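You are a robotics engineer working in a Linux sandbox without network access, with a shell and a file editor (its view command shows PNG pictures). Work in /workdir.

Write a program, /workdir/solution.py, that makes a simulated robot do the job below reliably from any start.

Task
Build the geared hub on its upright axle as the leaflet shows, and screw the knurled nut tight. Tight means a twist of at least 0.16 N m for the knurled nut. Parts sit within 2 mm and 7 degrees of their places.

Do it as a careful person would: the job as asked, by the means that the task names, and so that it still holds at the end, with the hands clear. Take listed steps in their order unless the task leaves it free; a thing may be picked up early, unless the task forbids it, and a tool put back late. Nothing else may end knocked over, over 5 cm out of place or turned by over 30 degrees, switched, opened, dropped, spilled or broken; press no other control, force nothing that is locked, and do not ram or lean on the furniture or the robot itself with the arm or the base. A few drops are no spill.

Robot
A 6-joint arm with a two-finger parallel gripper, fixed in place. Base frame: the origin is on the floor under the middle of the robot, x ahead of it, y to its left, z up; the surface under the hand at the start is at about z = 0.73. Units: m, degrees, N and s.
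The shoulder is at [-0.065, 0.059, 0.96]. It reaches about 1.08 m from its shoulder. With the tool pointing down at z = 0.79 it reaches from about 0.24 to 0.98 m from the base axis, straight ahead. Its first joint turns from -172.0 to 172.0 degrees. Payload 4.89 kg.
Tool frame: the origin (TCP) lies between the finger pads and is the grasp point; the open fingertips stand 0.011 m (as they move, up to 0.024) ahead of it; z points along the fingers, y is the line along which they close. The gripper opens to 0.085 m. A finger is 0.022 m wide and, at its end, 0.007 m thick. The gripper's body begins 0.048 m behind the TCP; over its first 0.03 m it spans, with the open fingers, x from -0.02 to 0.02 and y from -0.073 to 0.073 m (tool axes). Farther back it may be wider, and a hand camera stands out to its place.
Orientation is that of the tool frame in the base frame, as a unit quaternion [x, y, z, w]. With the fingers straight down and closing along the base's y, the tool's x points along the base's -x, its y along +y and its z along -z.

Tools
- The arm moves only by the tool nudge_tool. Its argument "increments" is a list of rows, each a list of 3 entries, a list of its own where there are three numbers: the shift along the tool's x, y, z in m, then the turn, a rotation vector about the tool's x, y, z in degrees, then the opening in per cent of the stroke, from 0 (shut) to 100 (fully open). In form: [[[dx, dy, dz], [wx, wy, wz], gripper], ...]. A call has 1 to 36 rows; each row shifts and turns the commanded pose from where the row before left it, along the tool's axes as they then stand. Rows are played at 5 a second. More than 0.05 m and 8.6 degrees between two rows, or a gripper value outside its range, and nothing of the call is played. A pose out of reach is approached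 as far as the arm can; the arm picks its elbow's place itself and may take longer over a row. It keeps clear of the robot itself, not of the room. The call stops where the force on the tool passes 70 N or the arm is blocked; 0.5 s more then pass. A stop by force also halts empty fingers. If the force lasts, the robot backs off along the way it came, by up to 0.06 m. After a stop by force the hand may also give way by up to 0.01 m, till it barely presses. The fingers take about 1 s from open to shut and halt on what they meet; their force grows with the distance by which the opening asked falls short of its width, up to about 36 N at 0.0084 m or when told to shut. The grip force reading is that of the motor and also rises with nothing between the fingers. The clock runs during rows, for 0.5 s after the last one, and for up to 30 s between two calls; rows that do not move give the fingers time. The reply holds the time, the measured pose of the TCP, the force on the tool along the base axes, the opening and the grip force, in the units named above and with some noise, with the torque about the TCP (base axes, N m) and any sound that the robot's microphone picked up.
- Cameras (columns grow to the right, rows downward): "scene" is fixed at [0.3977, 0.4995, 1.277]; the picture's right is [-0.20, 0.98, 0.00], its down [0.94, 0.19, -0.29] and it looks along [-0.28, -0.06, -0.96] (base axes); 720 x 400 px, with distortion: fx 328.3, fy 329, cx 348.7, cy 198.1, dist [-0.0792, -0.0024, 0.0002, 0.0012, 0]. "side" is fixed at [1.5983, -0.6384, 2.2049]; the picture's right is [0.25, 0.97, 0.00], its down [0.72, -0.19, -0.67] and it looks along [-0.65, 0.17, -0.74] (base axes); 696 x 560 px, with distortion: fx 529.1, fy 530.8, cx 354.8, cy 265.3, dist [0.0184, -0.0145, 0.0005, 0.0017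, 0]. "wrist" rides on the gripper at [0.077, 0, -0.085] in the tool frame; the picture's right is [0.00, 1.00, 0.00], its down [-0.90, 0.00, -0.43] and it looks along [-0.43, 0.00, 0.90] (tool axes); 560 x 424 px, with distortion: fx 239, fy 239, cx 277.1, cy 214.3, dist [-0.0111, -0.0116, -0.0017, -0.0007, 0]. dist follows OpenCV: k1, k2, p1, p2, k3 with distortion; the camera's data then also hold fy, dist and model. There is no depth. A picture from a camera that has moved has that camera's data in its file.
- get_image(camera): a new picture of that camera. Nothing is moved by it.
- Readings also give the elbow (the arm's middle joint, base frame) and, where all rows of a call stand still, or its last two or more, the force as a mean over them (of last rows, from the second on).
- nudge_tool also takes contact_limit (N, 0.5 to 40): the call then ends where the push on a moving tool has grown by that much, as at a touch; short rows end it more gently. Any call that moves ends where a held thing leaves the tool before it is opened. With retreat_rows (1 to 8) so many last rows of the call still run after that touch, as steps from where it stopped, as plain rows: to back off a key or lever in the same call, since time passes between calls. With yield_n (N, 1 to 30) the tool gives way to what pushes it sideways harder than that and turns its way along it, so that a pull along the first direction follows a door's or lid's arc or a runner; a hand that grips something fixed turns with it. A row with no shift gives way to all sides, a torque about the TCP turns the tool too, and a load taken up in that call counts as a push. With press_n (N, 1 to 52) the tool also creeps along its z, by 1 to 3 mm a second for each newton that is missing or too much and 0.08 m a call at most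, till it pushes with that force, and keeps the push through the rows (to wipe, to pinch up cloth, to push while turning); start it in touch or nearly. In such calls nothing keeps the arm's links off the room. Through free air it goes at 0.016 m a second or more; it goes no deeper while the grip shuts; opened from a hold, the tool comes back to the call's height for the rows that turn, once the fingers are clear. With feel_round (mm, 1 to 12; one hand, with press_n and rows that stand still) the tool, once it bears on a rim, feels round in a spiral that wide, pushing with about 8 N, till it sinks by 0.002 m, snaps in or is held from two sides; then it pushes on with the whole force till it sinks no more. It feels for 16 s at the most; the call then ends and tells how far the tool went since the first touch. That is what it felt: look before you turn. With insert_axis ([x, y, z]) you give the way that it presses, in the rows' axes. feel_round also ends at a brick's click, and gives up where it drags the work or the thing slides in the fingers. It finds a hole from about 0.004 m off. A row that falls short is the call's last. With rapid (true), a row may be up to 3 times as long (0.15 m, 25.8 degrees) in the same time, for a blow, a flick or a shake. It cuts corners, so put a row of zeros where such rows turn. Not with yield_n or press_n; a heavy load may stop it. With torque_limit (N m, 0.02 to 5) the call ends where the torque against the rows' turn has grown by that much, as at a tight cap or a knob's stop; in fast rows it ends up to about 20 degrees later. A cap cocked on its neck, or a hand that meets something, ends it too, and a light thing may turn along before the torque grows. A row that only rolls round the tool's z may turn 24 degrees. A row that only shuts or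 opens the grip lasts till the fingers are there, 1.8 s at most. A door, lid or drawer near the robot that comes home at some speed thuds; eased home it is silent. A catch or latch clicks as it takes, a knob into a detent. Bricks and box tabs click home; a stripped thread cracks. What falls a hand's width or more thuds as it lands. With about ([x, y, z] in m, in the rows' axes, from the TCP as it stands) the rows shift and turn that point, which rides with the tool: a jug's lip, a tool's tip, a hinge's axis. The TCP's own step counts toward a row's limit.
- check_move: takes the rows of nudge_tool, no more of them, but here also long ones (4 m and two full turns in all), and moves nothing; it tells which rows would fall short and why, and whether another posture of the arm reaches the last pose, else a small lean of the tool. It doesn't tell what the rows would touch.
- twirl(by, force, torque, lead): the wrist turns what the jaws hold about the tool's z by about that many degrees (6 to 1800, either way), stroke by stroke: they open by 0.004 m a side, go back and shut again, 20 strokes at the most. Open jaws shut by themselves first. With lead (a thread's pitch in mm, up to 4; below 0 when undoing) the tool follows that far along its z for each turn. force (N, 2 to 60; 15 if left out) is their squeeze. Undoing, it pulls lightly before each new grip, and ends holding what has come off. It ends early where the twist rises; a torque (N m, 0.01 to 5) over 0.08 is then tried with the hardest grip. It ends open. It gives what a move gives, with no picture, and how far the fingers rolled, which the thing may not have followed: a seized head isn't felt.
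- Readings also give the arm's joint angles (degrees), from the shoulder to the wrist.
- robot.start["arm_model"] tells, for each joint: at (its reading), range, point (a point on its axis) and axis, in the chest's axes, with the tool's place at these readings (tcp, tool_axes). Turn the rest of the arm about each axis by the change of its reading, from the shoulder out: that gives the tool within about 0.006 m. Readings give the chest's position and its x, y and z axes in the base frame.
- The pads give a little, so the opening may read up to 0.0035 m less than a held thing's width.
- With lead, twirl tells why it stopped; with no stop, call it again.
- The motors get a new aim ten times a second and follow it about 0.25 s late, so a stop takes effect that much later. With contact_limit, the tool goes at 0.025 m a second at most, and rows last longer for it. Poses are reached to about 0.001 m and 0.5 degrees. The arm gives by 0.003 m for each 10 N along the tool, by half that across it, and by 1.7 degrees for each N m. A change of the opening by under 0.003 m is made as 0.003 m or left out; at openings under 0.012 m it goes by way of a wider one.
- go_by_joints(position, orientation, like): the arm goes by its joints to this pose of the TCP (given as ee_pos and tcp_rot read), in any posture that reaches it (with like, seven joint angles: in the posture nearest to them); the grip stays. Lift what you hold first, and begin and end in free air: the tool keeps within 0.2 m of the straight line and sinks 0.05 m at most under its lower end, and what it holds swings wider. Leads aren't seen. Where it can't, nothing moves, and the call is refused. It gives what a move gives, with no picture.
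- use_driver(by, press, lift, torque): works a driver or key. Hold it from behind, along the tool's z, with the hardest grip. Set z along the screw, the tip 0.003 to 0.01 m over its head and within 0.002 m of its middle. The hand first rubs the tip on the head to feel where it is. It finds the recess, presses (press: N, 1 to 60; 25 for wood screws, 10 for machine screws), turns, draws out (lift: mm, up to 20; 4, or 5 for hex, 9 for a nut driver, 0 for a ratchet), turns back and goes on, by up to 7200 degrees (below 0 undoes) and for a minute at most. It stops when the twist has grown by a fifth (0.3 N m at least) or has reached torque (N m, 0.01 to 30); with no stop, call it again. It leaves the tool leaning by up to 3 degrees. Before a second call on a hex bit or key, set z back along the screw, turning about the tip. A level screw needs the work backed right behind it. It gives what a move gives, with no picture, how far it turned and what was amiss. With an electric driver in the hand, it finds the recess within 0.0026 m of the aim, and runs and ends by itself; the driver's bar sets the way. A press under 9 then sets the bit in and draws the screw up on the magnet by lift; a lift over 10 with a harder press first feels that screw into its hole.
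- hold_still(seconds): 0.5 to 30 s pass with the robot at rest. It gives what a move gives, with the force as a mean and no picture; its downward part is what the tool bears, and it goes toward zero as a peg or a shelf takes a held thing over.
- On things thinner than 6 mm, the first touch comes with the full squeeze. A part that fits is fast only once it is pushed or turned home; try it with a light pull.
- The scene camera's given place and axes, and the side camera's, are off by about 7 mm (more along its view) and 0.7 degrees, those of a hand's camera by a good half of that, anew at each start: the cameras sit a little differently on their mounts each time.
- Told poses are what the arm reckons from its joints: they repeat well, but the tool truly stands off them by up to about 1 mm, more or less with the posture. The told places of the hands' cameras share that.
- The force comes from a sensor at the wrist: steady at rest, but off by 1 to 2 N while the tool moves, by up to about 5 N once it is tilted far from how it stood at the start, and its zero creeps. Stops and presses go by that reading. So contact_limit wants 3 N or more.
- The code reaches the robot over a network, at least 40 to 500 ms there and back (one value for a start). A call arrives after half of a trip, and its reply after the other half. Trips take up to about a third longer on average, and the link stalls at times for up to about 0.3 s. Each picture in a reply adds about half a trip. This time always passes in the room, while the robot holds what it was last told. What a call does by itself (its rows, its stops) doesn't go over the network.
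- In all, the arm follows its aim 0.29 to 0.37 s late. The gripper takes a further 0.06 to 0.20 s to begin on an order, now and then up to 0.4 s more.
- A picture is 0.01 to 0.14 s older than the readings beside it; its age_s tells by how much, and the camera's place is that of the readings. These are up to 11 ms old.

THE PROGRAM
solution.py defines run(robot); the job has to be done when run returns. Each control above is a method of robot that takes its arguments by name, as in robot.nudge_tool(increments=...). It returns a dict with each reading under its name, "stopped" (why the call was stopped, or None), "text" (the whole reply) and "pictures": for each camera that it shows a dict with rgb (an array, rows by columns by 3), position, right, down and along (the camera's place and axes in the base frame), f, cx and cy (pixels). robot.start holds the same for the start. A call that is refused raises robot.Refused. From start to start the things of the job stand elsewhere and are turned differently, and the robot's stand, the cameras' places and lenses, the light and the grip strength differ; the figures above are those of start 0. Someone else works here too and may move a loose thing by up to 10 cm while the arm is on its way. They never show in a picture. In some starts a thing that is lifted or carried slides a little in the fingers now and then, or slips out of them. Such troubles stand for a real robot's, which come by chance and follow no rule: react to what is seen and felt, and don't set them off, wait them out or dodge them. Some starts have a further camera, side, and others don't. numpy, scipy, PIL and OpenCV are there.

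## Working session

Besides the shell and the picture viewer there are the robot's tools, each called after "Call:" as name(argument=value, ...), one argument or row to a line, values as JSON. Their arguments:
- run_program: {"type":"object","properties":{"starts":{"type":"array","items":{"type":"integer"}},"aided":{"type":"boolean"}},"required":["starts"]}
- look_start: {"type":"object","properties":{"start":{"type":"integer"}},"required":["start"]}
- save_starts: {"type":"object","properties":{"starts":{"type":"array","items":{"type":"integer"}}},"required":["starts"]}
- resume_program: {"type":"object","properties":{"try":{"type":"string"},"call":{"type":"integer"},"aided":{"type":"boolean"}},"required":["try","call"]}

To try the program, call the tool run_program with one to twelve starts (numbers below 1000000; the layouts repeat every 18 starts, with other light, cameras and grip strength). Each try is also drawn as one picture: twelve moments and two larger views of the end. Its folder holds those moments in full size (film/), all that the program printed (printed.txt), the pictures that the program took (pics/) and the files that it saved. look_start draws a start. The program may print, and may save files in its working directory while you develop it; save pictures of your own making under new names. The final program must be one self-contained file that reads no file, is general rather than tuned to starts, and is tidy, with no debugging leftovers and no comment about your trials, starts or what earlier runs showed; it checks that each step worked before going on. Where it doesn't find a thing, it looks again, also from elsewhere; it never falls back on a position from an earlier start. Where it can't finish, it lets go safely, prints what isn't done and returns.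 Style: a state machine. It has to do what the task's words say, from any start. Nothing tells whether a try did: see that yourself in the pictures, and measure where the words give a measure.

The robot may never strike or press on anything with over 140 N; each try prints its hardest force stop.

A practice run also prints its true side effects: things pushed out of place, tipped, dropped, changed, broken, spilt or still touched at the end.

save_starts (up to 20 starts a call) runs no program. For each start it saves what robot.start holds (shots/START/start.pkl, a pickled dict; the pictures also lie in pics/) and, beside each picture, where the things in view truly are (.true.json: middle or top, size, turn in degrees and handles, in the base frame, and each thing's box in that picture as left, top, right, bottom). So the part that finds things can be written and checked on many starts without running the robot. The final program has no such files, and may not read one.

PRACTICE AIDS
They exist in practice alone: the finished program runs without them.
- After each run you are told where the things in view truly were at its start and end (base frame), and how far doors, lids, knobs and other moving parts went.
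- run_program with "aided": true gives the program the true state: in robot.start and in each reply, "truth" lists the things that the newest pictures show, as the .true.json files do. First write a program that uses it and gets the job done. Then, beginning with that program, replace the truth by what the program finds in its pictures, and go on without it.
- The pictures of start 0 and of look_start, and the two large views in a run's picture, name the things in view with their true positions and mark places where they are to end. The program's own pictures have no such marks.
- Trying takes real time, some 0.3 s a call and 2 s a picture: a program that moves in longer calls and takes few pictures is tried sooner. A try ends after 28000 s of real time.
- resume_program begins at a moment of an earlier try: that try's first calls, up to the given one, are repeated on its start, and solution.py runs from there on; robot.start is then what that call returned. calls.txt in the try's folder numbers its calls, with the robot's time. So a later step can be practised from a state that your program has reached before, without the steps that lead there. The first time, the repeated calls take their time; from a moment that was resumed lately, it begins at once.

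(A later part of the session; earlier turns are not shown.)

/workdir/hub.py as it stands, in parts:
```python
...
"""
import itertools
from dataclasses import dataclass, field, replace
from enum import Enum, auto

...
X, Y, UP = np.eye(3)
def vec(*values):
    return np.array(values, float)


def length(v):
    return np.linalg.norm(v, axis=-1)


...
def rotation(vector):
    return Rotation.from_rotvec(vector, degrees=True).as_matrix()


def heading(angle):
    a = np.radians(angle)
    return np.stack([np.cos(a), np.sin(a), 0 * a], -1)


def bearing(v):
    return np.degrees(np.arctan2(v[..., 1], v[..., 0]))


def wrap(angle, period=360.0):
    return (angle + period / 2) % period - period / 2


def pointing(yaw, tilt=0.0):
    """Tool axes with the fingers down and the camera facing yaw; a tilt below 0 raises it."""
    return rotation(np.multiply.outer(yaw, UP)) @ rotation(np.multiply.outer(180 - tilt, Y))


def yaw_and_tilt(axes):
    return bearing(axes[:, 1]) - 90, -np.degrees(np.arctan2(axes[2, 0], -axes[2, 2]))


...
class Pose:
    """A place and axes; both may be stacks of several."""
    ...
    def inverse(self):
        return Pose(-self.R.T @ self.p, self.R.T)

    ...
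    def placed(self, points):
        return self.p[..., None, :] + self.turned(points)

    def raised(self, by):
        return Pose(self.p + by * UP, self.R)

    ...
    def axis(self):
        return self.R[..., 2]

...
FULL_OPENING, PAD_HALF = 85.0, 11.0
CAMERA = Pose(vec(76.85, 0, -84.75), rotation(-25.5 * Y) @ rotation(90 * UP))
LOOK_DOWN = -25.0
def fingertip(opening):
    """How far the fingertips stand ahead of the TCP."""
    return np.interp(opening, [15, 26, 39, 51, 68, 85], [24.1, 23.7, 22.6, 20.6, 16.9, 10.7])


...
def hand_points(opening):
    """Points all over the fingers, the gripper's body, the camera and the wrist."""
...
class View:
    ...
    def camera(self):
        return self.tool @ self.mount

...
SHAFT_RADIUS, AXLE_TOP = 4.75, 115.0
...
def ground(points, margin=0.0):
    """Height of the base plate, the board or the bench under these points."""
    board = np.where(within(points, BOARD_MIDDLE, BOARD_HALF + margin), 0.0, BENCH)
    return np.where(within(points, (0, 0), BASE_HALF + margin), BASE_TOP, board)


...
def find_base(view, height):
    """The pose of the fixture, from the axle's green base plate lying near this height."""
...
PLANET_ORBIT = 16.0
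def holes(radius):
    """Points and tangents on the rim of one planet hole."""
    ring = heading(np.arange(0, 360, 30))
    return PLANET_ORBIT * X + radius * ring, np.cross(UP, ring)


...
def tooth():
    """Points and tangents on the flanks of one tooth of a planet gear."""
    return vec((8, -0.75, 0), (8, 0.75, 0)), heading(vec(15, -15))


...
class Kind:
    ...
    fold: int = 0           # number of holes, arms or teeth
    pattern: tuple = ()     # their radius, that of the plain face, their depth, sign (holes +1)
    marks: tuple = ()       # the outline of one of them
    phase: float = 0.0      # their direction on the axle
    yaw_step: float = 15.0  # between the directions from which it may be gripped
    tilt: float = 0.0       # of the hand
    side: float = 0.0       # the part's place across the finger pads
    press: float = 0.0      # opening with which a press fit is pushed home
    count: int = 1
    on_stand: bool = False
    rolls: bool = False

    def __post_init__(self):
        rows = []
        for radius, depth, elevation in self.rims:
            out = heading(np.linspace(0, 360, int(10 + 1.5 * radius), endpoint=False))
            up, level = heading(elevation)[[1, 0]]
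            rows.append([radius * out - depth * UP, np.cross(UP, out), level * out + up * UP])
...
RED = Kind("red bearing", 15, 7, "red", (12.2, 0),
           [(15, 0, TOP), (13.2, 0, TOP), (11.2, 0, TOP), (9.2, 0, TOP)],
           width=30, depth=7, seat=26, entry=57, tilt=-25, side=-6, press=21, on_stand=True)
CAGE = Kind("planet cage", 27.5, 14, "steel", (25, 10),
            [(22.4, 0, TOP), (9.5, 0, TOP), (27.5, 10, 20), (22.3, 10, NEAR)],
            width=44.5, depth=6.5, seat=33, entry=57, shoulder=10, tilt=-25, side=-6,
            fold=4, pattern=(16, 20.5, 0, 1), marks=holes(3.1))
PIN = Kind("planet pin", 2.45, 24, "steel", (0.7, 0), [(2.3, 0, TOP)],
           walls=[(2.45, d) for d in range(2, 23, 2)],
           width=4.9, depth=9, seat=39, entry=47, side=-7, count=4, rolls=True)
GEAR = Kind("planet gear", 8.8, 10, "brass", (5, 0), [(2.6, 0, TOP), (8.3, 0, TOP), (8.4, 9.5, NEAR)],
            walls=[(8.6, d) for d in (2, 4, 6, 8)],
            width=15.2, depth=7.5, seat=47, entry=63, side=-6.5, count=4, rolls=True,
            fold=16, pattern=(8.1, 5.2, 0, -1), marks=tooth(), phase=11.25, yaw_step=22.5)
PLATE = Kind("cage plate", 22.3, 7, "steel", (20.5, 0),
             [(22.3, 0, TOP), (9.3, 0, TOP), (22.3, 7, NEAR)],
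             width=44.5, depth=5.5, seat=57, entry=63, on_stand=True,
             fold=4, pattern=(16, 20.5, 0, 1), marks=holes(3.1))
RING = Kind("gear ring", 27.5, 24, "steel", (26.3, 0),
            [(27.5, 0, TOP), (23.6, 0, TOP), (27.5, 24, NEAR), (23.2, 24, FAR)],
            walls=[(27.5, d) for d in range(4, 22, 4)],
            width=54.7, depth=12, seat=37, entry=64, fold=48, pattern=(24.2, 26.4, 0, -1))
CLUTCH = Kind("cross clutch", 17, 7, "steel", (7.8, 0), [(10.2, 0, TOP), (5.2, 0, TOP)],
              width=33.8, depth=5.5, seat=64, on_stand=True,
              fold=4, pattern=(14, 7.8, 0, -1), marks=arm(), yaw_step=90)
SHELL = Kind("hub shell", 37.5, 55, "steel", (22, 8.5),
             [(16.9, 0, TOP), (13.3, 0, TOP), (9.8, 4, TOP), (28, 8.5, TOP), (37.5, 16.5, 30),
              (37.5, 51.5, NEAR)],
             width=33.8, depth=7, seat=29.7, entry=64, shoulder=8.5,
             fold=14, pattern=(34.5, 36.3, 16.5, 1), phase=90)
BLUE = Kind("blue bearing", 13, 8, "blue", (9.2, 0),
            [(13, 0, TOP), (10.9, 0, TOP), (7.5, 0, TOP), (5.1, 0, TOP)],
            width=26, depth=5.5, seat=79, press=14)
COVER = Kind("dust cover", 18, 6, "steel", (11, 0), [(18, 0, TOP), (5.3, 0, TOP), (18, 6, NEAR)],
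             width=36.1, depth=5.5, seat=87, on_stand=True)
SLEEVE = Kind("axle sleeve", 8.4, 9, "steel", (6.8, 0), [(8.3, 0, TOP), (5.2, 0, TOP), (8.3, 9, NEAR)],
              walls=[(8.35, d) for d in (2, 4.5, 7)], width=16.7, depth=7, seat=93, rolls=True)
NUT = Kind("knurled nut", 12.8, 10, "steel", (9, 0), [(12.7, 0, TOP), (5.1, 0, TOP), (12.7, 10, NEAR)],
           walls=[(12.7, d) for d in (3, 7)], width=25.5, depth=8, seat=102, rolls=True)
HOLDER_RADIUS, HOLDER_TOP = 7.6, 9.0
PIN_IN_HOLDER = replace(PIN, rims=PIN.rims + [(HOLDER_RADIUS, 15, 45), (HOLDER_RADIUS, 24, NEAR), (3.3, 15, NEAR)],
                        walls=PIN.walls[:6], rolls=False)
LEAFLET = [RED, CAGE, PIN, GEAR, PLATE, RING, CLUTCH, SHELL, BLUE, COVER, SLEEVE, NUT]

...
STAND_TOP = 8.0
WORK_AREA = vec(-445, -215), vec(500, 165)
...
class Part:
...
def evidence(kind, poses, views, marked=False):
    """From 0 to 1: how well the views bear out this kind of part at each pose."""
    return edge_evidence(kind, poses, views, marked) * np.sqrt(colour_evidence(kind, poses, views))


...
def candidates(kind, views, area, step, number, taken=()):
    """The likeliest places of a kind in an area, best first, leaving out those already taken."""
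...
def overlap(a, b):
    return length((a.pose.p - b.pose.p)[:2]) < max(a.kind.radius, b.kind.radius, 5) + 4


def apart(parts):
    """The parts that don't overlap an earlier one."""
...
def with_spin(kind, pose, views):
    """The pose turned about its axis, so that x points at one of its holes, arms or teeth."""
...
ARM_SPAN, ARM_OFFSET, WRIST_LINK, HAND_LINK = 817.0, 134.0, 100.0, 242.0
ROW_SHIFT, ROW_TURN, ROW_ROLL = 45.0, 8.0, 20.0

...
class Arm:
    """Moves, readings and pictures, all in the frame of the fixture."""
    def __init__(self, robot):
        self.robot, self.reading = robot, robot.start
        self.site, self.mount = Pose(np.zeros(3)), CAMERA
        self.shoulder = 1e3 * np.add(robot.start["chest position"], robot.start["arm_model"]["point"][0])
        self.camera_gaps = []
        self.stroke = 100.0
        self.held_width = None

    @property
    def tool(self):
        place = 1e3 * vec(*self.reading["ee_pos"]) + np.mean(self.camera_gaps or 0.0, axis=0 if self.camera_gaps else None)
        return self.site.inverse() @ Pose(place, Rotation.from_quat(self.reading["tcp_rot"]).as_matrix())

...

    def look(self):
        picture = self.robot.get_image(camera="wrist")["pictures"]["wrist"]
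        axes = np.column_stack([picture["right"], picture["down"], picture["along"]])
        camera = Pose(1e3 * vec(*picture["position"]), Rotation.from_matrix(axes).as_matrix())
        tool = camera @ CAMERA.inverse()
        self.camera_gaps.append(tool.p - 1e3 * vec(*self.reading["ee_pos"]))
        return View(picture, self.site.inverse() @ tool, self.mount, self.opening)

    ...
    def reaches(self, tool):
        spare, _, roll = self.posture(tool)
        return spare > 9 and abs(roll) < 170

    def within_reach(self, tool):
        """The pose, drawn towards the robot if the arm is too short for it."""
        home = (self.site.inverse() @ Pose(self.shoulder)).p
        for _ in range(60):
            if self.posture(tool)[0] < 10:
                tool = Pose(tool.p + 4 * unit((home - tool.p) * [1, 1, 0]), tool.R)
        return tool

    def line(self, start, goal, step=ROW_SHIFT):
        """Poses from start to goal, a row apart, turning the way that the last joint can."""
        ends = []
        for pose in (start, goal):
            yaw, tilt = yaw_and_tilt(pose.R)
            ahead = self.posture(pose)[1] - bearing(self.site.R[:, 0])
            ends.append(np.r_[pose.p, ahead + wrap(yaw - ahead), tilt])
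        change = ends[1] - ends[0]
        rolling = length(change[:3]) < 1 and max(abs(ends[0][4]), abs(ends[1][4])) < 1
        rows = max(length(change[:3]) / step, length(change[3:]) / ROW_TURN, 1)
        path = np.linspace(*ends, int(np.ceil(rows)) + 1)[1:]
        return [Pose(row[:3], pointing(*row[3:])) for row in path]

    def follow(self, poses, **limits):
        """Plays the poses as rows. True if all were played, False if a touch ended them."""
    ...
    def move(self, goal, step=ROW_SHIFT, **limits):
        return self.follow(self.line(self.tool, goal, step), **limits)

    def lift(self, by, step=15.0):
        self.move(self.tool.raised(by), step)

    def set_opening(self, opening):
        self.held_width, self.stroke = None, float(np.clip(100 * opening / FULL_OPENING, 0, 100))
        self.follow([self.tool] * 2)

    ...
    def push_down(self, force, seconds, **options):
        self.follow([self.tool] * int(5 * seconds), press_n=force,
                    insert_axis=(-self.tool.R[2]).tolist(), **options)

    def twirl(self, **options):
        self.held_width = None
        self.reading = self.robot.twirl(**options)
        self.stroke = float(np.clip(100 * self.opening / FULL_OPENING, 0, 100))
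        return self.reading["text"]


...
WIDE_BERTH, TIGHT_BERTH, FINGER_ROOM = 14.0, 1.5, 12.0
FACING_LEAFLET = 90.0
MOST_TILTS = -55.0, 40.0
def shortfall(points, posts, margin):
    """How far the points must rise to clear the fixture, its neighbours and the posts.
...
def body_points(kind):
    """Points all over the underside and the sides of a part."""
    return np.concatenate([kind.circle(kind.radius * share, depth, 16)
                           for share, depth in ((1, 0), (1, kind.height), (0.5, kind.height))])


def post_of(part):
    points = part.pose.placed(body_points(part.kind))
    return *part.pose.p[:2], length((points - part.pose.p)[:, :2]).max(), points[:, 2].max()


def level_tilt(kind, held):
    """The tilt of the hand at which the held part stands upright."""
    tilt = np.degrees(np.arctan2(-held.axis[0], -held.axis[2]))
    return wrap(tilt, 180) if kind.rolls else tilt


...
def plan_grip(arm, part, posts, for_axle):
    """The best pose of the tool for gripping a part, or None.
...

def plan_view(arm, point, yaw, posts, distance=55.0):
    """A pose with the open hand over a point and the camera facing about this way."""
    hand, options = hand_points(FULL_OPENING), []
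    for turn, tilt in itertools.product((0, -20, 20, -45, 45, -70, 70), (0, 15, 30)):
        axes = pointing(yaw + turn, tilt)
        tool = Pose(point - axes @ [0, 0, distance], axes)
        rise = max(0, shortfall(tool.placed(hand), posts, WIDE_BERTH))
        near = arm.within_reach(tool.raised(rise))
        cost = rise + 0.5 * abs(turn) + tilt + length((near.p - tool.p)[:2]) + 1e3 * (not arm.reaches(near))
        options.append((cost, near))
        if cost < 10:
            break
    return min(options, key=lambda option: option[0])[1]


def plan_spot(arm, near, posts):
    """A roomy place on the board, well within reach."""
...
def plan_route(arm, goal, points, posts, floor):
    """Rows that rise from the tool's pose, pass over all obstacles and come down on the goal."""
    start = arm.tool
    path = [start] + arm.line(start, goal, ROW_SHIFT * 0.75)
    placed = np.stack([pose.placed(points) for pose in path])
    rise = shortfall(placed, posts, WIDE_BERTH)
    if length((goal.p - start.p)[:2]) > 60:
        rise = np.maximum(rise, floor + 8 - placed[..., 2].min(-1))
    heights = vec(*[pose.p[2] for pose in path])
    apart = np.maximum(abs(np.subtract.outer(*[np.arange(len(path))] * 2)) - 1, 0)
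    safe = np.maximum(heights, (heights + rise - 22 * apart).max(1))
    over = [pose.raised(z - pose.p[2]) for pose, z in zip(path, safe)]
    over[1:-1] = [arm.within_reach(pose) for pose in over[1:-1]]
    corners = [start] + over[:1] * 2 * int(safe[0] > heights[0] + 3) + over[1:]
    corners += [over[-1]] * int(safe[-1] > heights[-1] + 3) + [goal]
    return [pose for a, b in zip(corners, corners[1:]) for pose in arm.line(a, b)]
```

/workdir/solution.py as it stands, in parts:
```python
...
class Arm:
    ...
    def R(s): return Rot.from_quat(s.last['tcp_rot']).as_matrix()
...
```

```bash
cd /workdir; python - <<'E'
import re
p='src/f_arm.py'; s=open(p).read()
s=s.replace("ROW_SHIFT, ROW_TURN, ROW_ROLL = 45.0, 8.0, 20.0","ROW_SHIFT, ROW_TURN, TOUCH = 45.0, 8.0, 5.0")
s=s.replace('''        self.camera_gaps = []
        self.stroke = 100.0
        self.held_width = None
''','''        self.stroke, self.held_width = 100.0, None
        self.biases = []
        self.first_view = self.view_of(robot.start["pictures"]["wrist"])
''')
s=s.replace('''np.mean(self.camera_gaps or 0.0, axis=0 if self.camera_gaps else None)''','np.mean(self.biases, 0)')
s=s.replace('''    def look(self):
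        picture = self.robot.get_image(camera="wrist")["pictures"]["wrist"]
        axes''','''    def look(self):
        self.follow([self.tool])
        return self.view_of(self.robot.get_image(camera="wrist")["pictures"]["wrist"])

    def view_of(self, picture):
        """Also notes how far the told place of the tool differs from that of its camera."""
        axes''')
s=s.replace("self.camera_gaps.append","self.biases.append")
s=s.replace("        rolling = length(change[:3]) < 1 and max(abs(ends[0][4]), abs(ends[1][4])) < 1\n","")
s=s.replace('''    def set_opening(self''','''    def lower(self, goal, limit=TOUCH):
        """Goes to the goal unless it meets something. True if it got there."""
        return self.move(goal, 5.0, contact_limit=limit)

    def settle(self, goal):
        """Comes down on the goal in short steps, each correcting the last."""
        return all(self.lower(goal.raised(above)) for above in (7.0, 4.5, 2.2, 0.0))

    def set_opening(self''')
open(p,'w').write(s)
p='src/g_plan.py'; s=open(p).read()
s=s.replace("    apart = np.maximum(abs","    distance = np.maximum(abs").replace("22 * apart","22 * distance")
s=s.replace('''def plan_view(''','''def plan_setting(arm, kind, held, target, yaws, posts):
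    """The pose of the tool that stands the held part on a target, facing the best of these ways."""
    needed = level_tilt(kind, held)
    hand, options = hand_points(kind.width + FINGER_ROOM), []
    for order, yaw in enumerate(yaws):
        axes = pointing(yaw, np.clip(needed, *MOST_TILTS))
        part = Pose(np.zeros(3), axes) @ held
        foot = part.p - part.axis * np.sign(part.axis[2]) * kind.height / 2
        foot[2] = part.placed(body_points(kind))[:, 2].min()
        tool = Pose(target - foot, axes)
        reached = arm.reaches(tool) and arm.reaches(tool.raised(AXLE_TOP + 25 - target[2]))
        crowding = max(0, shortfall(tool.raised(15).placed(hand), posts, WIDE_BERTH))
        options.append((order + crowding + 1e3 * (not reached), tool))
    return min(options, key=lambda option: option[0])[1]


def plan_view(''')
open(p,'w').write(s)
p='src/d_parts.py'; s=open(p).read()
s=s.replace("marks=tooth(), phase=11.25, yaw_step=22.5","marks=tooth(), yaw_step=22.5")
s=s.replace("fold=48, pattern=(24.2, 26.4, 0, -1))","fold=48, pattern=(24.2, 26.4, 0, -1), phase=3.75)")
s=s.replace('''LEAFLET = [''','''PIN_TOPS = replace(PLATE, rims=[], marks=holes(2.3))
LEAFLET = [''')
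open(p,'w').write(s)
p='src/e_search.py'; s=open(p).read()
s+='''

def fitted(part, views):
    """The part with its spin found and its pose fitted to close views."""
    pose = with_spin(part.kind, part.pose, views)
    spread = vec(1, 1, 0.2, 0.2, 0.2, 3) if pose.lean < 1 else vec(1, 1, 1, 4, 4, 3)
    return Part(part.kind, refine(part.kind, pose, views, spread)[0], part.score)


def search(kind, views, area, step, number, taken):
    """Candidates for a kind in all the forms in which it may show, best first."""
    forms = (PIN_IN_HOLDER, PIN) if kind is PIN else (kind,)
    found = [part for form in forms for part in candidates(form, views, area, step, number, taken)]
    return apart(sorted(found, key=lambda part: -part.score))


def search_over(kind, seat, views):
    """The likeliest pose of a part that is on its seat or stuck somewhere above it."""
    lifts = np.arange(-2, max(kind.entry - kind.seat, 0) + 4, 0.5)
    poses = Pose(seat.p + lifts[:, None] * UP, np.broadcast_to(np.eye(3), (len(lifts), 3, 3)))
    part = climb(kind, poses[evidence(kind, poses, views).argmax()], views, vec(0.5, 0.5, 0.5, 2, 2, 0))
    pose, _ = refine(kind, with_spin(kind, part.pose, views), views, vec(0.3, 0.3, 1, 3, 3, 3))
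    return Part(kind, pose, part.score)
'''
open(p,'w').write(s)
p='src/a_geometry.py'; s=open(p).read()
s=s.replace("import itertools\n","import itertools\nfrom collections import Counter\n")
open(p,'w').write(s)
E
cat > src/h_job.py <<'E'


# ---------------------------------------------------------------------------- the job

STEPS = [(kind, slot) for kind in LEAFLET for slot in range(kind.count)]
TELLING_ORDER = [SHELL, RED, BLUE, CAGE, RING, PLATE, COVER, NUT, SLEEVE, CLUTCH, GEAR, PIN]
AXLE = [(0, 0, SHAFT_RADIUS, AXLE_TOP), (0, 0, 9, 57)]
BASE_LEVEL, LIKELY, NUT_TWIST, MOST_VISITS = 755.0, 0.3, 0.24, 8


class State(Enum):
    FIND_FIXTURE = auto()
    CALIBRATE = auto()
    SURVEY = auto()
    SEARCH_NEARBY = auto()
    LOCATE = auto()
    GRASP = auto()
    SET_DOWN = auto()
    CARRY = auto()
    INSERT = auto()
    PRESS = auto()
    TIGHTEN = auto()
    VERIFY = auto()
    AFTER_DROP = auto()
    BACK_OFF = auto()
    FINISH = auto()
    DONE = auto()


class Job:
    """The state machine: each state has a method of its name, which returns the next state."""

    def __init__(self, robot):
        self.arm, self.refused = Arm(robot), robot.Refused
        self.built, self.loose, self.doubted, self.stands, self.holders = [], [], [], [], []
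        self.carrier = Pose(np.zeros(3))
        self.part = self.held = self.last_seen = None
        self.close_views, self.visits = [], Counter()
        self.fixture_known = self.tight = False

    def advance(self, state):
        self.visits[state] += 1
        if self.visits[state] > MOST_VISITS:
            print(f"Giving up: no progress in state {state.name}.")
            return State.FINISH
        try:
            return getattr(self, state.name.lower())()
        except Dropped:
            return State.AFTER_DROP
        except (Blocked, self.refused) as trouble:
            print(f"A move failed: {trouble}")
            return State.BACK_OFF

    # ---- what is known

    @property
    def kind(self):
        return STEPS[len(self.built)][0]

    @property
    def seat(self):
        kind, slot = STEPS[len(self.built)]
        spin = bearing(self.carrier.R[:, 0])
        place = (kind.seat + kind.height / 2) * UP
        if kind.count > 1:
            place += self.carrier.p * [1, 1, 0] + PLANET_ORBIT * heading(spin + 90 * (slot - 1))
        return Pose(place, rotation((kind.phase + {GEAR: 2, PLATE: 1}.get(kind, 0) * spin) * UP))

    def posts(self, without=None):
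        parts = [post_of(part) for part in self.built + self.loose if part is not without]
        holders = [(*place[:2], HOLDER_RADIUS, HOLDER_TOP) for place in self.holders]
        return AXLE + parts + holders + self.stands

    def take_stock(self, kinds, views, area):
        """Adds to the loose parts those of these kinds that are missing and show in the views."""
        for kind in kinds:
            missing = kind.count - sum(part.kind.name == kind.name for part in self.built + self.loose)
            found = search(kind, views, area, 2.0, missing + 2, self.built + self.loose) if missing else []
            for part in found:
                part.score -= 0.1 * sum(overlap(part, other) for other in self.doubted if other.kind is part.kind)
            found.sort(key=lambda part: -part.score)
            self.loose += [part for part in found[:missing] if part.score > LIKELY]

    # ---- moves used by several states

    def travel(self, goal):
        points = hand_points(self.arm.opening)
        if self.held is not None:
            points = np.r_[points, self.held.placed(body_points(self.kind))]
        floor = max([HOLDER_TOP + 15] + [post_of(part)[3] for part in self.loose])
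        self.arm.follow(plan_route(self.arm, goal, points, self.posts(), floor))

    def open_wide(self):
        """Draws the hand up till there is room to open it fully."""
        if self.arm.opening < FULL_OPENING - 3:
            hand = np.r_[hand_points(self.arm.opening), hand_points(FULL_OPENING)]
            self.arm.lift(max(0, shortfall(self.arm.tool.placed(hand), self.posts(), 8.0)), 25.0)
            self.arm.set_opening(FULL_OPENING)

    def look_from(self, pose):
        self.open_wide()
        self.travel(self.arm.within_reach(pose))
        return self.arm.look()

    def look_down(self, x, y, yaw, height):
        axes = pointing(yaw, LOOK_DOWN)
        return self.look_from(Pose(vec(x, y, height) - axes @ CAMERA.p, axes))

    def look_closely(self, point, yaw):
        turns = sorted((-40, 40), key=lambda turn: abs(wrap(yaw + turn - yaw_and_tilt(self.arm.tool.R)[0])))
        return [self.look_from(plan_view(self.arm, point, yaw + turn, self.posts())) for turn in turns]

    def let_go(self):
        self.held = None
        self.arm.set_opening(self.kind.width + (7 if self.kind.count > 1 else FINGER_ROOM))

    # ---- states: finding things

    def find_fixture(self):
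        arm, site = self.arm, None
        if self.visits[State.FIND_FIXTURE] == 1:
            site = find_base(arm.first_view, BASE_LEVEL)
        arm.set_opening(FULL_OPENING)
        start = arm.site @ arm.tool
        arm.site = Pose(np.zeros(3))
        for tilt, turn in itertools.product((20, -10), (0, -30, -60, 30, 60)):
            if site is None:
                yaw = bearing(start.p) + turn
                arm.move(Pose(500 * heading(yaw) + (BASE_LEVEL + 315) * UP, pointing(yaw, tilt)))
                site = find_base(arm.look(), BASE_LEVEL)
        if site is None:
            print("The axle's base plate was not found.")
            return State.FINISH
        arm.site = site
        return State.CALIBRATE

    def calibrate(self):
        arm, views = self.arm, []
        for yaw, tilt, height in ((90, 0, 210), (135, -20, 150), (180, 0, 100), (90, 25, 105),
                                  (0, 0, 100), (-60, 0, 100), (0, -25, 150)):
            arm.move(arm.within_reach(Pose(height * UP, pointing(yaw, tilt))))
            views.append(arm.look())
            if len(views) in (1, 7):
                shift, slip, match = calibrate(views)
                if match < 0.5:
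                    arm.move(Pose(250 * UP, pointing(FACING_LEAFLET)))
                    return State.FIND_FIXTURE
                arm.site, arm.mount = arm.site @ shift, arm.mount @ slip
                for view in views:
                    view.tool, view.mount = shift.inverse() @ view.tool, arm.mount
        self.fixture_known = True
        return State.SURVEY

    def survey(self):
        again = (self.visits[State.SURVEY] - 1) % 3
        lines, height = ((-165, 40), (-120, 90), (-200, -30))[again], 268 - 15 * again
        places = list(itertools.product((-20, 140, 295), lines[:1])) + list(itertools.product((295, 140, -20), lines[1:]))
        views = [self.look_down(side * (x + 25 * again), y, 90 + 90 * side, height)
                 for side in (-1, 1) for x, y in places]
        self.loose = []
        self.take_stock(TELLING_ORDER, views, WORK_AREA)
        return State.LOCATE

    def search_nearby(self):
        x, y, _ = np.clip(self.last_seen, [-380, -170, 0], [420, 110, 0])
        views = [self.look_down(x + 45 * side, min(y + dy, 90), 90 + 40 * side, 235)
                 for side, dy in ((-1, 0), (-1, -70), (1, -70), (1, 40))]
        area = np.clip(self.last_seen[:2] + vec(-150, 150)[:, None], *WORK_AREA)
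        self.take_stock([self.kind], views, area)
        return State.LOCATE

    def locate(self):
        guesses = [part for part in self.loose if part.kind.name == self.kind.name]
        if not guesses:
            return State.SURVEY
        guess = max(guesses, key=lambda part: part.score)
        yaw = bearing(-guess.pose.axis) if 10 < guess.pose.lean < 75 else FACING_LEAFLET
        views = self.look_closely(guess.pose.p + guess.kind.height / 2 * UP, yaw)
        self.loose.remove(guess)
        found = search(self.kind, views, (guess.pose.p - 14, guess.pose.p + 14), 1.0, 2, self.built + self.loose)
        if not found or found[0].score < self.kind.sure:
            self.doubted.append(guess)
            self.last_seen = guess.pose.p
            return State.SEARCH_NEARBY
        self.part, self.close_views = fitted(found[0], views), views
        self.loose.append(self.part)
        return State.GRASP

    # ---- states: handling the part

    def close_on(self, grip):
        """Brings the open fingers down to a grip and shuts them. True if they hold the part."""
        if self.arm.settle(grip):
            self.arm.grip()
            if abs(self.arm.opening - self.kind.width) < 1.1:
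                return True
            self.let_go()
        self.arm.lift(30)
        return False

    def grasp(self):
        arm, part, kind = self.arm, self.part, self.part.kind
        posts = self.posts(without=part)
        grip = plan_grip(arm, part, posts, True) if part.pose.lean < 8 else None
        direct = grip is not None
        grip = grip if direct else plan_grip(arm, part, posts, False)
        if grip is None:
            part.score = 0.0
            return State.LOCATE
        self.travel(grip.raised(30))
        arm.set_opening(kind.width + FINGER_ROOM)
        view = arm.look()
        seen = climb(kind, part.pose, [view], vec(1, 1, 0, 0, 0, 0))
        if seen.score < 0.5 * kind.sure or length(seen.pose.p - part.pose.p) > 2.5:
            return State.LOCATE
        if kind is PIN_IN_HOLDER:
            self.holders += [part.pose.p] * all(length(part.pose.p - place) > 8 for place in self.holders)
        if not self.close_on(grip):
            return State.LOCATE
        self.held = arm.tool.inverse() @ part.pose
        self.held.p[1] = 0.0
        self.loose.remove(part)
        if kind.on_stand and part.pose.p[2] - kind.height / 2 - ground(part.pose.p) > STAND_TOP / 2:
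            self.stands.append((*part.pose.p[:2], kind.radius, STAND_TOP + 3))
        arm.lift(25, 10.0)
        return State.CARRY if direct else State.SET_DOWN

    def set_down(self):
        arm, kind, posts = self.arm, self.kind, self.posts()
        pins = [part for part in self.loose if part.kind is PIN_IN_HOLDER]
        empty = [place * [1, 1, 0] for place in self.holders if all(length(place - pin.pose.p) > 8 for pin in pins)]
        spot = empty[0] if kind is PIN and empty else plan_spot(arm, arm.tool.p, posts)
        yaw = yaw_and_tilt(arm.tool.R)[0]
        goal = plan_setting(arm, kind, self.held, spot, yaw + vec(0, 45, -45, 90, -90, 135, -135, 180), posts)
        self.travel(goal.raised(22))
        arm.settle(goal.raised(11))
        arm.lower(goal.raised(-3))
        self.let_go()
        self.loose.append(Part(kind, Pose(spot + kind.height / 2 * UP), 1.0))
        arm.lift(30)
        return State.LOCATE

    def seat_goal(self):
        """The pose of the tool with the held part on its seat."""
        kind, seat = self.kind, self.seat
        if kind.count > 1:
            yaws = bearing(-seat.p) + vec(0, 6, -6, 12, -12)
        else:
            upright = pointing(0, level_tilt(kind, self.held)) @ self.held.R
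            pitch = 360 / kind.fold if kind.fold else 15
            yaws = np.arange(0, 360, pitch) + bool(kind.fold) * (bearing(seat.R[:, 0]) - bearing(upright[:, 0]))
            yaws = sorted(yaws, key=lambda yaw: abs(wrap(yaw - FACING_LEAFLET)))
        return plan_setting(self.arm, kind, self.held, seat.p - kind.height / 2 * UP, yaws, [])

    def carry(self):
        arm, kind = self.arm, self.kind
        self.travel(self.seat_goal().raised(AXLE_TOP + 10 - kind.seat))
        self.look_at_held()
        return State.INSERT

    def look_at_held(self):
        view = self.arm.look()
        expected = view.tool @ self.held
        seen = climb(self.kind, expected, [view], vec(1.5, 0.3, 1.5, 0, 4, 0), view.tool.R)
        pose, match = refine(self.kind, expected, [view], vec(1, 1, 0, 0, 2, 2), axes=view.tool.R)
        return seen, pose, match

    def insert(self):
        arm, kind, goal = self.arm, self.kind, self.seat_goal()
        lead_in = kind.entry - kind.seat
        if arm.settle(goal.raised(lead_in + 2)):
            arm.lower(goal.raised(kind.release - 3))
        if arm.tool.p[2] - goal.p[2] > kind.release + 1.5:
            arm.push_down(10, 1, feel_round=3)
            arm.lower(Pose(vec(*arm.tool.p[:2], goal.p[2] + kind.release - 3), goal.R))
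        if arm.tool.p[2] - goal.p[2] > kind.release + 1.5:
            arm.move(goal.raised(AXLE_TOP + 10 - kind.seat), 10.0)
            return State.SET_DOWN
        if kind is NUT:
            return State.TIGHTEN
        self.let_go()
        return State.PRESS if kind.press else State.VERIFY

    def press(self):
        arm, kind = self.arm, self.kind
        yaw, tip = yaw_and_tilt(arm.tool.R)[0], fingertip(kind.press)
        heel = vec(PAD_HALF * np.sign(kind.tilt), 0, tip)
        yaws = [yaw + turn for turn in (0, 45, -45, 90, -90)]
        goals = [Pose((kind.seat + kind.height) * UP - pointing(y, kind.tilt) @ heel, pointing(y, kind.tilt)) for y in yaws]
        goal = next((goal for goal in goals if arm.reaches(goal.raised(60))), goals[0])
        above = goal.raised(kind.entry - kind.seat + 6)
        arm.move(above, 15.0)
        arm.set_opening(kind.press)
        arm.lower(goal.raised(-1))
        for force in (25, 38, 50):
            arm.push_down(force, 4)
            arm.lower(arm.tool.raised(force / 2))
            arm.lower(goal.raised(-2))
            if arm.tool.p[2] - goal.p[2] < 1.0:
                break
        arm.lift(15)
        return State.VERIFY

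    def tighten(self):
        self.held = None
        for _ in range(6):
            reply = self.arm.twirl(by=1800, lead=1, torque=NUT_TWIST)
            self.tight = "rose to the torque" in reply
            if self.arm.reading["stopped"] or self.tight:
                break
        return State.VERIFY

    def verify(self):
        kind, seat = self.kind, self.seat
        yaw = bearing(-seat.p) if kind.count > 1 else FACING_LEAFLET
        views = self.look_closely(seat.p + kind.height / 2 * UP, np.clip(wrap(yaw - 75) + 75, -50, 200))
        part = search_over(kind, seat, views)
        if kind is CAGE:
            spin = wrap(bearing(part.pose.R[:, 0]), 90)
            self.carrier = Pose(part.pose.p, rotation(spin * UP))
        self.report(part, views)
        self.built.append(Part(kind, seat))
        self.visits.clear()
        print(f"The {kind.name} is in place.")
        return State.LOCATE if len(self.built) < len(STEPS) else State.FINISH

    def report(self, part, views):
        pass

    # ---- states: trouble and the end

    def after_drop(self):
        print(f"The {self.kind.name} slipped out of the fingers.")
        self.held, self.last_seen = None, self.arm.tool.p
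        self.open_wide()
        return State.SEARCH_NEARBY

    def back_off(self):
        self.arm.lift(30)
        if not self.fixture_known:
            return State.FIND_FIXTURE
        return State.SET_DOWN if self.held is not None else State.LOCATE

    def finish(self):
        arm = self.arm
        try:
            if self.held is not None:
                self.set_down()
            if self.fixture_known:
                self.open_wide()
                self.travel(Pose(vec(0, -130, 220), pointing(FACING_LEAFLET)))
        except (Dropped, Blocked, self.refused):
            print("The hand could not go to its rest.")
        left = Counter(kind.name for kind, _ in STEPS[len(self.built):])
        if left:
            print("Not fitted: " + ", ".join(f"{count} x {name}" for name, count in left.items()) + ".")
        print("The hub is built and its nut is tight." if not left else "The nut is not tight.")
        return State.DONE


def run(robot):
    job, state = Job(robot), State.FIND_FIXTURE
    while state is not State.DONE:
        state = job.advance(state)
E
python - <<'E'
p='/workdir/src/d_parts.py'; s=open(p).read()
s=s.replace('''    count: int = 1
''','''    release: float = 0.0    # height over its seat at which the fingers let it go
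    sure: float = 0.45      # evidence needed in close views
    count: int = 1
''')
s=s.replace("press=21, on_stand","press=21, release=19, on_stand").replace("seat=79, press=14)","seat=79, press=14, release=6)").replace("seat=102, rolls","seat=102, release=6, rolls")
s=s.replace("side=-7, count=4","side=-7, sure=0.35, count=4").replace("side=-6.5, count=4","side=-6.5, sure=0.33, count=4")
open(p,'w').write(s)
E
cat > dev.py <<'E'


# ============================================================================ DEV ONLY
import pickle, time, traceback
np.set_printoptions(precision=2, suppress=True, linewidth=220)
LOG = open('log.txt', 'w')
DEV = dict(n=0, truth={}, job=None, views=0, state='')
def log(*a):
    print(*a, file=LOG); LOG.flush()
def r2(x): return np.round(np.asarray(x, float), 2).tolist()
def spin_of(pose): return round(float(bearing(pose.R[:, 0])), 1)
def show(part): return '%s %s lean %.1f spin %.1f score %.2f' % (part.kind.name, r2(part.pose.p), part.pose.lean, spin_of(part.pose), part.score)
def truth_near(name, p):
    job = DEV['job']; T = [t for t in DEV.get('now') or [] if t['name'] == name]
    if not T: return ''
    inv = job.arm.site.inverse()
    t = min(T, key=lambda t: length(inv.placed(1e3 * vec(*t['centre'])[None])[0] - p))
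    return 'TRUE %s tilt %s yaw %.0f' % (np.round(inv.placed(1e3 * vec(*t['centre'])[None])[0], 1).tolist(), t['tilt'], t['yaw'] - bearing(job.arm.site.R[:, 0]))
class Spy:
    def __init__(s, robot): s.r = robot; s.start = robot.start; s.Refused = robot.Refused
    def __getattr__(s, name):
        def call(**kw):
            r = getattr(s.r, name)(**kw); DEV['n'] += 1
            if name == 'get_image':
                DEV['now'] = r.get('truth'); DEV['pic'] = r['pictures']['wrist']; return r
            arm = DEV['job'].arm; arm.reading = r; t = arm.tool
            extra = [l for l in r['text'].split('\n') if not any(l.startswith(k) for k in ('clock', 'ee_pos', 'tcp_rot', 'force', 'mean force', 'moment', 'gripper_', 'joint', 'elbow', 'chest'))]
            extra = ' '.join(extra).replace("the force on the tool changed by as much as was asked; the commanded pose now lies on the row's line, as far along as the tool got", 'TOUCH')
            log('      #%d t%.0f %s%s' % (DEV['n'], r['clock'], 'r%d' % len(kw['increments']) if 'increments' in kw else name, ''.join(' %s=%s' % (k[:5], v) for k, v in kw.items() if k not in ('increments', 'insert_axis'))), r2(t.p), np.round(yaw_and_tilt(t.R), 1).tolist(), 'w%.1f' % arm.opening, 'F', np.round(arm.site.R.T @ r['force'], 1).tolist(), 'Mz', r['moment'][2], extra)
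            return r
        return call
_look = Arm.look
def look(self):
    v = _look(self); job = DEV['job']; DEV['views'] += 1; v.n = DEV['views']
    pic = dict(DEV['pic']); pic['rgb'] = cv2.imencode('.png', np.asarray(pic['rgb'])[..., ::-1])[1]
    pickle.dump(dict(pic=pic, tool=(v.tool.p, v.tool.R), mount=(v.mount.p, v.mount.R), site=(self.site.p, self.site.R), opening=v.opening, truth=DEV.get('now'), state=DEV['state'], step=len(job.built), held=None if job.held is None else (job.held.p, job.held.R), call=DEV['n']), open('v%03d.pkl' % v.n, 'wb'))
    log('      view', v.n)
    return v
Arm.look = look
_advance = Job.advance
def advance(self, state):
    DEV['job'] = self; DEV['state'] = state.name; t0 = time.process_time()
    log('%s step %d %s call %d' % (state.name, len(self.built), self.kind.name if len(self.built) < len(STEPS) else '', DEV['n']))
    pickle.dump({k: v for k, v in flat(self).items()}, open('s%04d_%s.pkl' % (DEV['n'], state.name), 'wb'))
    try: nxt = _advance(self, state)
    except Exception:
        log(traceback.format_exc()); print(traceback.format_exc()); return State.DONE
    if state is State.CALIBRATE: log('  site', r2(self.arm.site.p), spin_of(self.arm.site), 'mount', r2(self.arm.mount.p - CAMERA.p))
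    if state in (State.SURVEY, State.SEARCH_NEARBY):
        for p in self.loose:
            if state is State.SURVEY or p.kind.name == self.kind.name: log('  loose', show(p))
    if state is State.LOCATE and nxt is State.GRASP: log('  located', show(self.part), truth_near(self.kind.name, self.part.pose.p))
    if self.held is not None and state is State.GRASP: log('  held', r2(self.held.p), 'level tilt %.1f' % level_tilt(self.kind, self.held))
    log('  cpu %.1f' % (time.process_time() - t0))
    return nxt
Job.advance = advance
KINDS = dict(zip('RED CAGE PIN GEAR PLATE RING CLUTCH SHELL BLUE COVER SLEEVE NUT PIH'.split(), LEAFLET + [PIN_IN_HOLDER]))
def pack(x):
    if isinstance(x, Part): return ('Part', [k for k, v in KINDS.items() if v is x.kind][0], pack(x.pose), x.score)
    if isinstance(x, Pose): return ('Pose', x.p, x.R)
    if isinstance(x, list): return [pack(y) for y in x]
    return x
def unpack(x):
    if isinstance(x, tuple) and len(x) and isinstance(x[0], str):
        return Part(KINDS[x[1]], unpack(x[2]), x[3]) if x[0] == 'Part' else Pose(x[1], x[2])
    if isinstance(x, list): return [unpack(y) for y in x]
    return x
def flat(job):
    d = {k: pack(v) for k, v in vars(job).items() if k not in ('arm', 'refused', 'close_views', 'visits', 'part')}
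    d['part'] = job.loose.index(job.part) if job.part in job.loose else None
    d['arm'] = {k: pack(getattr(job.arm, k)) for k in ('site', 'mount', 'stroke', 'held_width', 'biases')}
    return d
_climb = climb
def climb(kind, pose, views, spread, axes=np.eye(3)):
    part = _climb(kind, pose, views, spread, axes)
    if len(views) == 1: log('  climb', r2((part.pose.p - pose.p) @ views[0].tool.R), 'turn', r2(Rotation.from_matrix(part.pose.R @ pose.R.T).as_rotvec(degrees=True) @ views[0].tool.R), 'score %.2f' % part.score, 'at', r2(pose.p), truth_near(kind.name, pose.p))
    return part
_refine = refine
def refine(kind, pose, views, spread, reaches=(2.5, 1.5, 1.0), axes=np.eye(3)):
    q, m = _refine(kind, pose, views, spread, reaches, axes)
    if len(views) == 1: log('  refine', r2((q.p - pose.p) @ views[0].tool.R), 'turn', r2(Rotation.from_matrix(q.R @ pose.R.T).as_rotvec(degrees=True) @ views[0].tool.R), 'match %.2f' % m)
    return q, m
_search_over = search_over
def search_over(kind, seat, views):
    part = _search_over(kind, seat, views)
    log('  over', show(part), 'off', r2(part.pose.p - seat.p), truth_near(kind.name, seat.p))
    return part
_calibrate = calibrate
def calibrate(views):
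    r = _calibrate(views); log('  calib', r2(r[0].p), r2(r[1].p), '%.2f' % r[2]); return r
RESUME = None
def run(robot):
    job, state = Job(Spy(robot)), State.FIND_FIXTURE
    if RESUME:
        d, state = RESUME[0], State[RESUME[1]]; DEV['n'] = RESUME[2]
        for k, v in d.pop('arm').items(): setattr(job.arm, k, unpack(v))
        for k, v in d.items(): setattr(job, k, unpack(v))
        job.part = None if job.part is None else job.loose[job.part]
    while state is not State.DONE:
        state = job.advance(state)
E
cat > build.sh <<'E'
cat src/*.py > hub.py
if [ "$1" = dev ]; then cat hub.py dev.py > solution.py; fi
if [ "$1" = final ]; then cp hub.py solution.py; fi
E
sh build.sh dev; python -c "import hub"; cat runs/014_start7/calls.txt | head -5; grep -n "Part\b\|^class Pose" hub.py | head -3
```

```text
1 1.0 s nudge_tool
2 2.7 s nudge_tool
3 4.0 s nudge_tool
4 5.9 s nudge_tool
5 7.4 s nudge_tool
60:class Pose:
487:class Part:
610:    return Part(kind, pose, scores.max())
```

Call:
run_program(
  starts=[7,13],
  aided=true,
)

```text
start 7: the program ran to its end; ended at 300 s after 183 calls; force stops 0; side effects: none; picture: runs/018_start7/film.png
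truly, at the start (base frame, m): red bearing middle [0.125, 0.545, 0.753], turned 0.0 degrees; planet cage middle [0.032, 0.581, 0.749], turned 136.0 degrees; planet gear middle [0.342, 0.503, 0.747], turned -17.0 degrees; planet gear middle [0.371, 0.774, 0.747], turned 17.0 degrees; planet gear middle [0.396, 0.731, 0.747], turned 127.0 degrees; planet gear middle [0.583, 0.554, 0.747], turned -68.0 degrees; cage plate middle [0.125, 0.635, 0.753], turned 0.0 degrees; gear ring middle [0.27, 0.511, 0.754], turned -151.0 degrees; cross clutch middle [0.125, 0.73, 0.753], turned 0.0 degrees; hub shell middle [-0.084, 0.645, 0.769], turned 146.0 degrees; blue bearing middle [0.432, 0.622, 0.746], turned -87.0 degrees; dust cover middle [0.455, 0.69, 0.753], turned 0.0 degrees; axle sleeve middle [0.61, 0.712, 0.746], turned -69.0 degrees; knurled nut middle [0.459, 0.495, 0.747], turned -6.0 degrees; hub axle middle [0.255, 0.66, 0.799], turned 0.0 degrees; hub gear parts board middle [0.255, 0.64, 0.741], turned 0.0 degrees
truly, at the end (base frame, m): red bearing middle [0.255, 0.66, 0.772], turned 0.0 degrees; planet cage middle [0.255, 0.66, 0.782], turned 91.0 degrees; planet pin middle [0.38, 0.535, 0.754], turned 0.0 degrees; planet gear middle [0.342, 0.503, 0.747], turned -17.0 degrees; planet pin middle [0.43, 0.535, 0.754], turned 0.0 degrees; planet gear middle [0.371, 0.774, 0.747], turned 17.0 degrees; planet pin middle [0.48, 0.535, 0.754], turned 0.0 degrees; planet gear middle [0.396, 0.731, 0.747], turned 127.0 degrees; planet pin middle [0.53, 0.535, 0.754], turned 0.0 degrees; planet gear middle [0.583, 0.554, 0.747], turned -68.0 degrees; cage plate middle [0.125, 0.635, 0.753], turned 0.0 degrees; gear ring middle [0.27, 0.511, 0.754], turned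 -151.0 degrees; cross clutch middle [0.125, 0.73, 0.753], turned 0.0 degrees; hub shell middle [-0.084, 0.645, 0.769], turned 146.0 degrees; blue bearing middle [0.432, 0.622, 0.746], turned -87.0 degrees; dust cover middle [0.455, 0.69, 0.753], turned 0.0 degrees
The red bearing is in place.
The planet cage is in place.
Giving up: no progress in state LOCATE.
Not fitted: 4 x planet pin, 4 x planet gear, 1 x cage plate, 1 x gear ring, 1 x cross clutch, 1 x hub shell, 1 x blue bearing, 1 x dust cover, 1 x axle sleeve, 1 x knurled nut.
The nut is not tight.

start 13: the program ran to its end; ended at 273 s after 183 calls; force stops 0; side effects: none; picture: runs/018_start13/film.png
truly, at the start (base frame, m): red bearing middle [0.332, 0.368, 0.753], turned -45.0 degrees; planet cage middle [0.392, 0.527, 0.749], turned -46.0 degrees; planet gear middle [0.636, 0.212, 0.747], turned 59.0 degrees; planet gear middle [0.733, 0.294, 0.747], turned -84.0 degrees; planet gear middle [0.636, 0.397, 0.747], turned -131.0 degrees; planet gear middle [0.753, 0.196, 0.747], turned 70.0 degrees; cage plate middle [0.396, 0.431, 0.753], turned -45.0 degrees; gear ring middle [0.36, 0.637, 0.754], turned -78.0 degrees; cross clutch middle [0.463, 0.499, 0.753], turned -45.0 degrees; hub shell middle [0.229, 0.605, 0.769], turned -105.0 degrees; blue bearing middle [0.572, 0.438, 0.746], turned -19.0 degrees; dust cover middle [0.668, 0.237, 0.753], turned -45.0 degrees; axle sleeve middle [0.808, 0.187, 0.746], turned -5.0 degrees; knurled nut middle [0.787, 0.264, 0.747], turned 25.0 degrees; hub axle middle [0.506, 0.357, 0.799], turned -45.0 degrees; hub gear parts board middle [0.491, 0.343, 0.741], turned -45.0 degrees
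truly, at the end (base frame, m): red bearing middle [0.506, 0.357, 0.771], turned -45.0 degrees; planet cage middle [0.505, 0.357, 0.782], turned -45.0 degrees; planet pin middle [0.506, 0.18, 0.754], turned -45.0 degrees; planet gear middle [0.636, 0.212, 0.747], turned 59.0 degrees; planet pin middle [0.541, 0.145, 0.754], turned -45.0 degrees; planet pin middle [0.576, 0.11, 0.754], turned -45.0 degrees; planet gear middle [0.636, 0.397, 0.747], turned -131.0 degrees; planet pin middle [0.612, 0.074, 0.754], turned -45.0 degrees; planet gear middle [0.753, 0.196, 0.747], turned 70.0 degrees; cage plate middle [0.396, 0.431, 0.753], turned -45.0 degrees; gear ring middle [0.36, 0.637, 0.754], turned -78.0 degrees; cross clutch middle [0.463, 0.499, 0.753], turned -45.0 degrees; hub shell middle [0.229, 0.605, 0.769], turned -105.0 degrees; blue bearing middle [0.572, 0.438, 0.746], turned -19.0 degrees; dust cover middle [0.668, 0.237, 0.753], turned -45.0 degrees; axle sleeve middle [0.808, 0.187, 0.746], turned -5.0 degrees
The red bearing is in place.
The planet cage is in place.
Giving up: no progress in state LOCATE.
Not fitted: 4 x planet pin, 4 x planet gear, 1 x cage plate, 1 x gear ring, 1 x cross clutch, 1 x hub shell, 1 x blue bearing, 1 x dust cover, 1 x axle sleeve, 1 x knurled nut.
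The nut is not tight.
```

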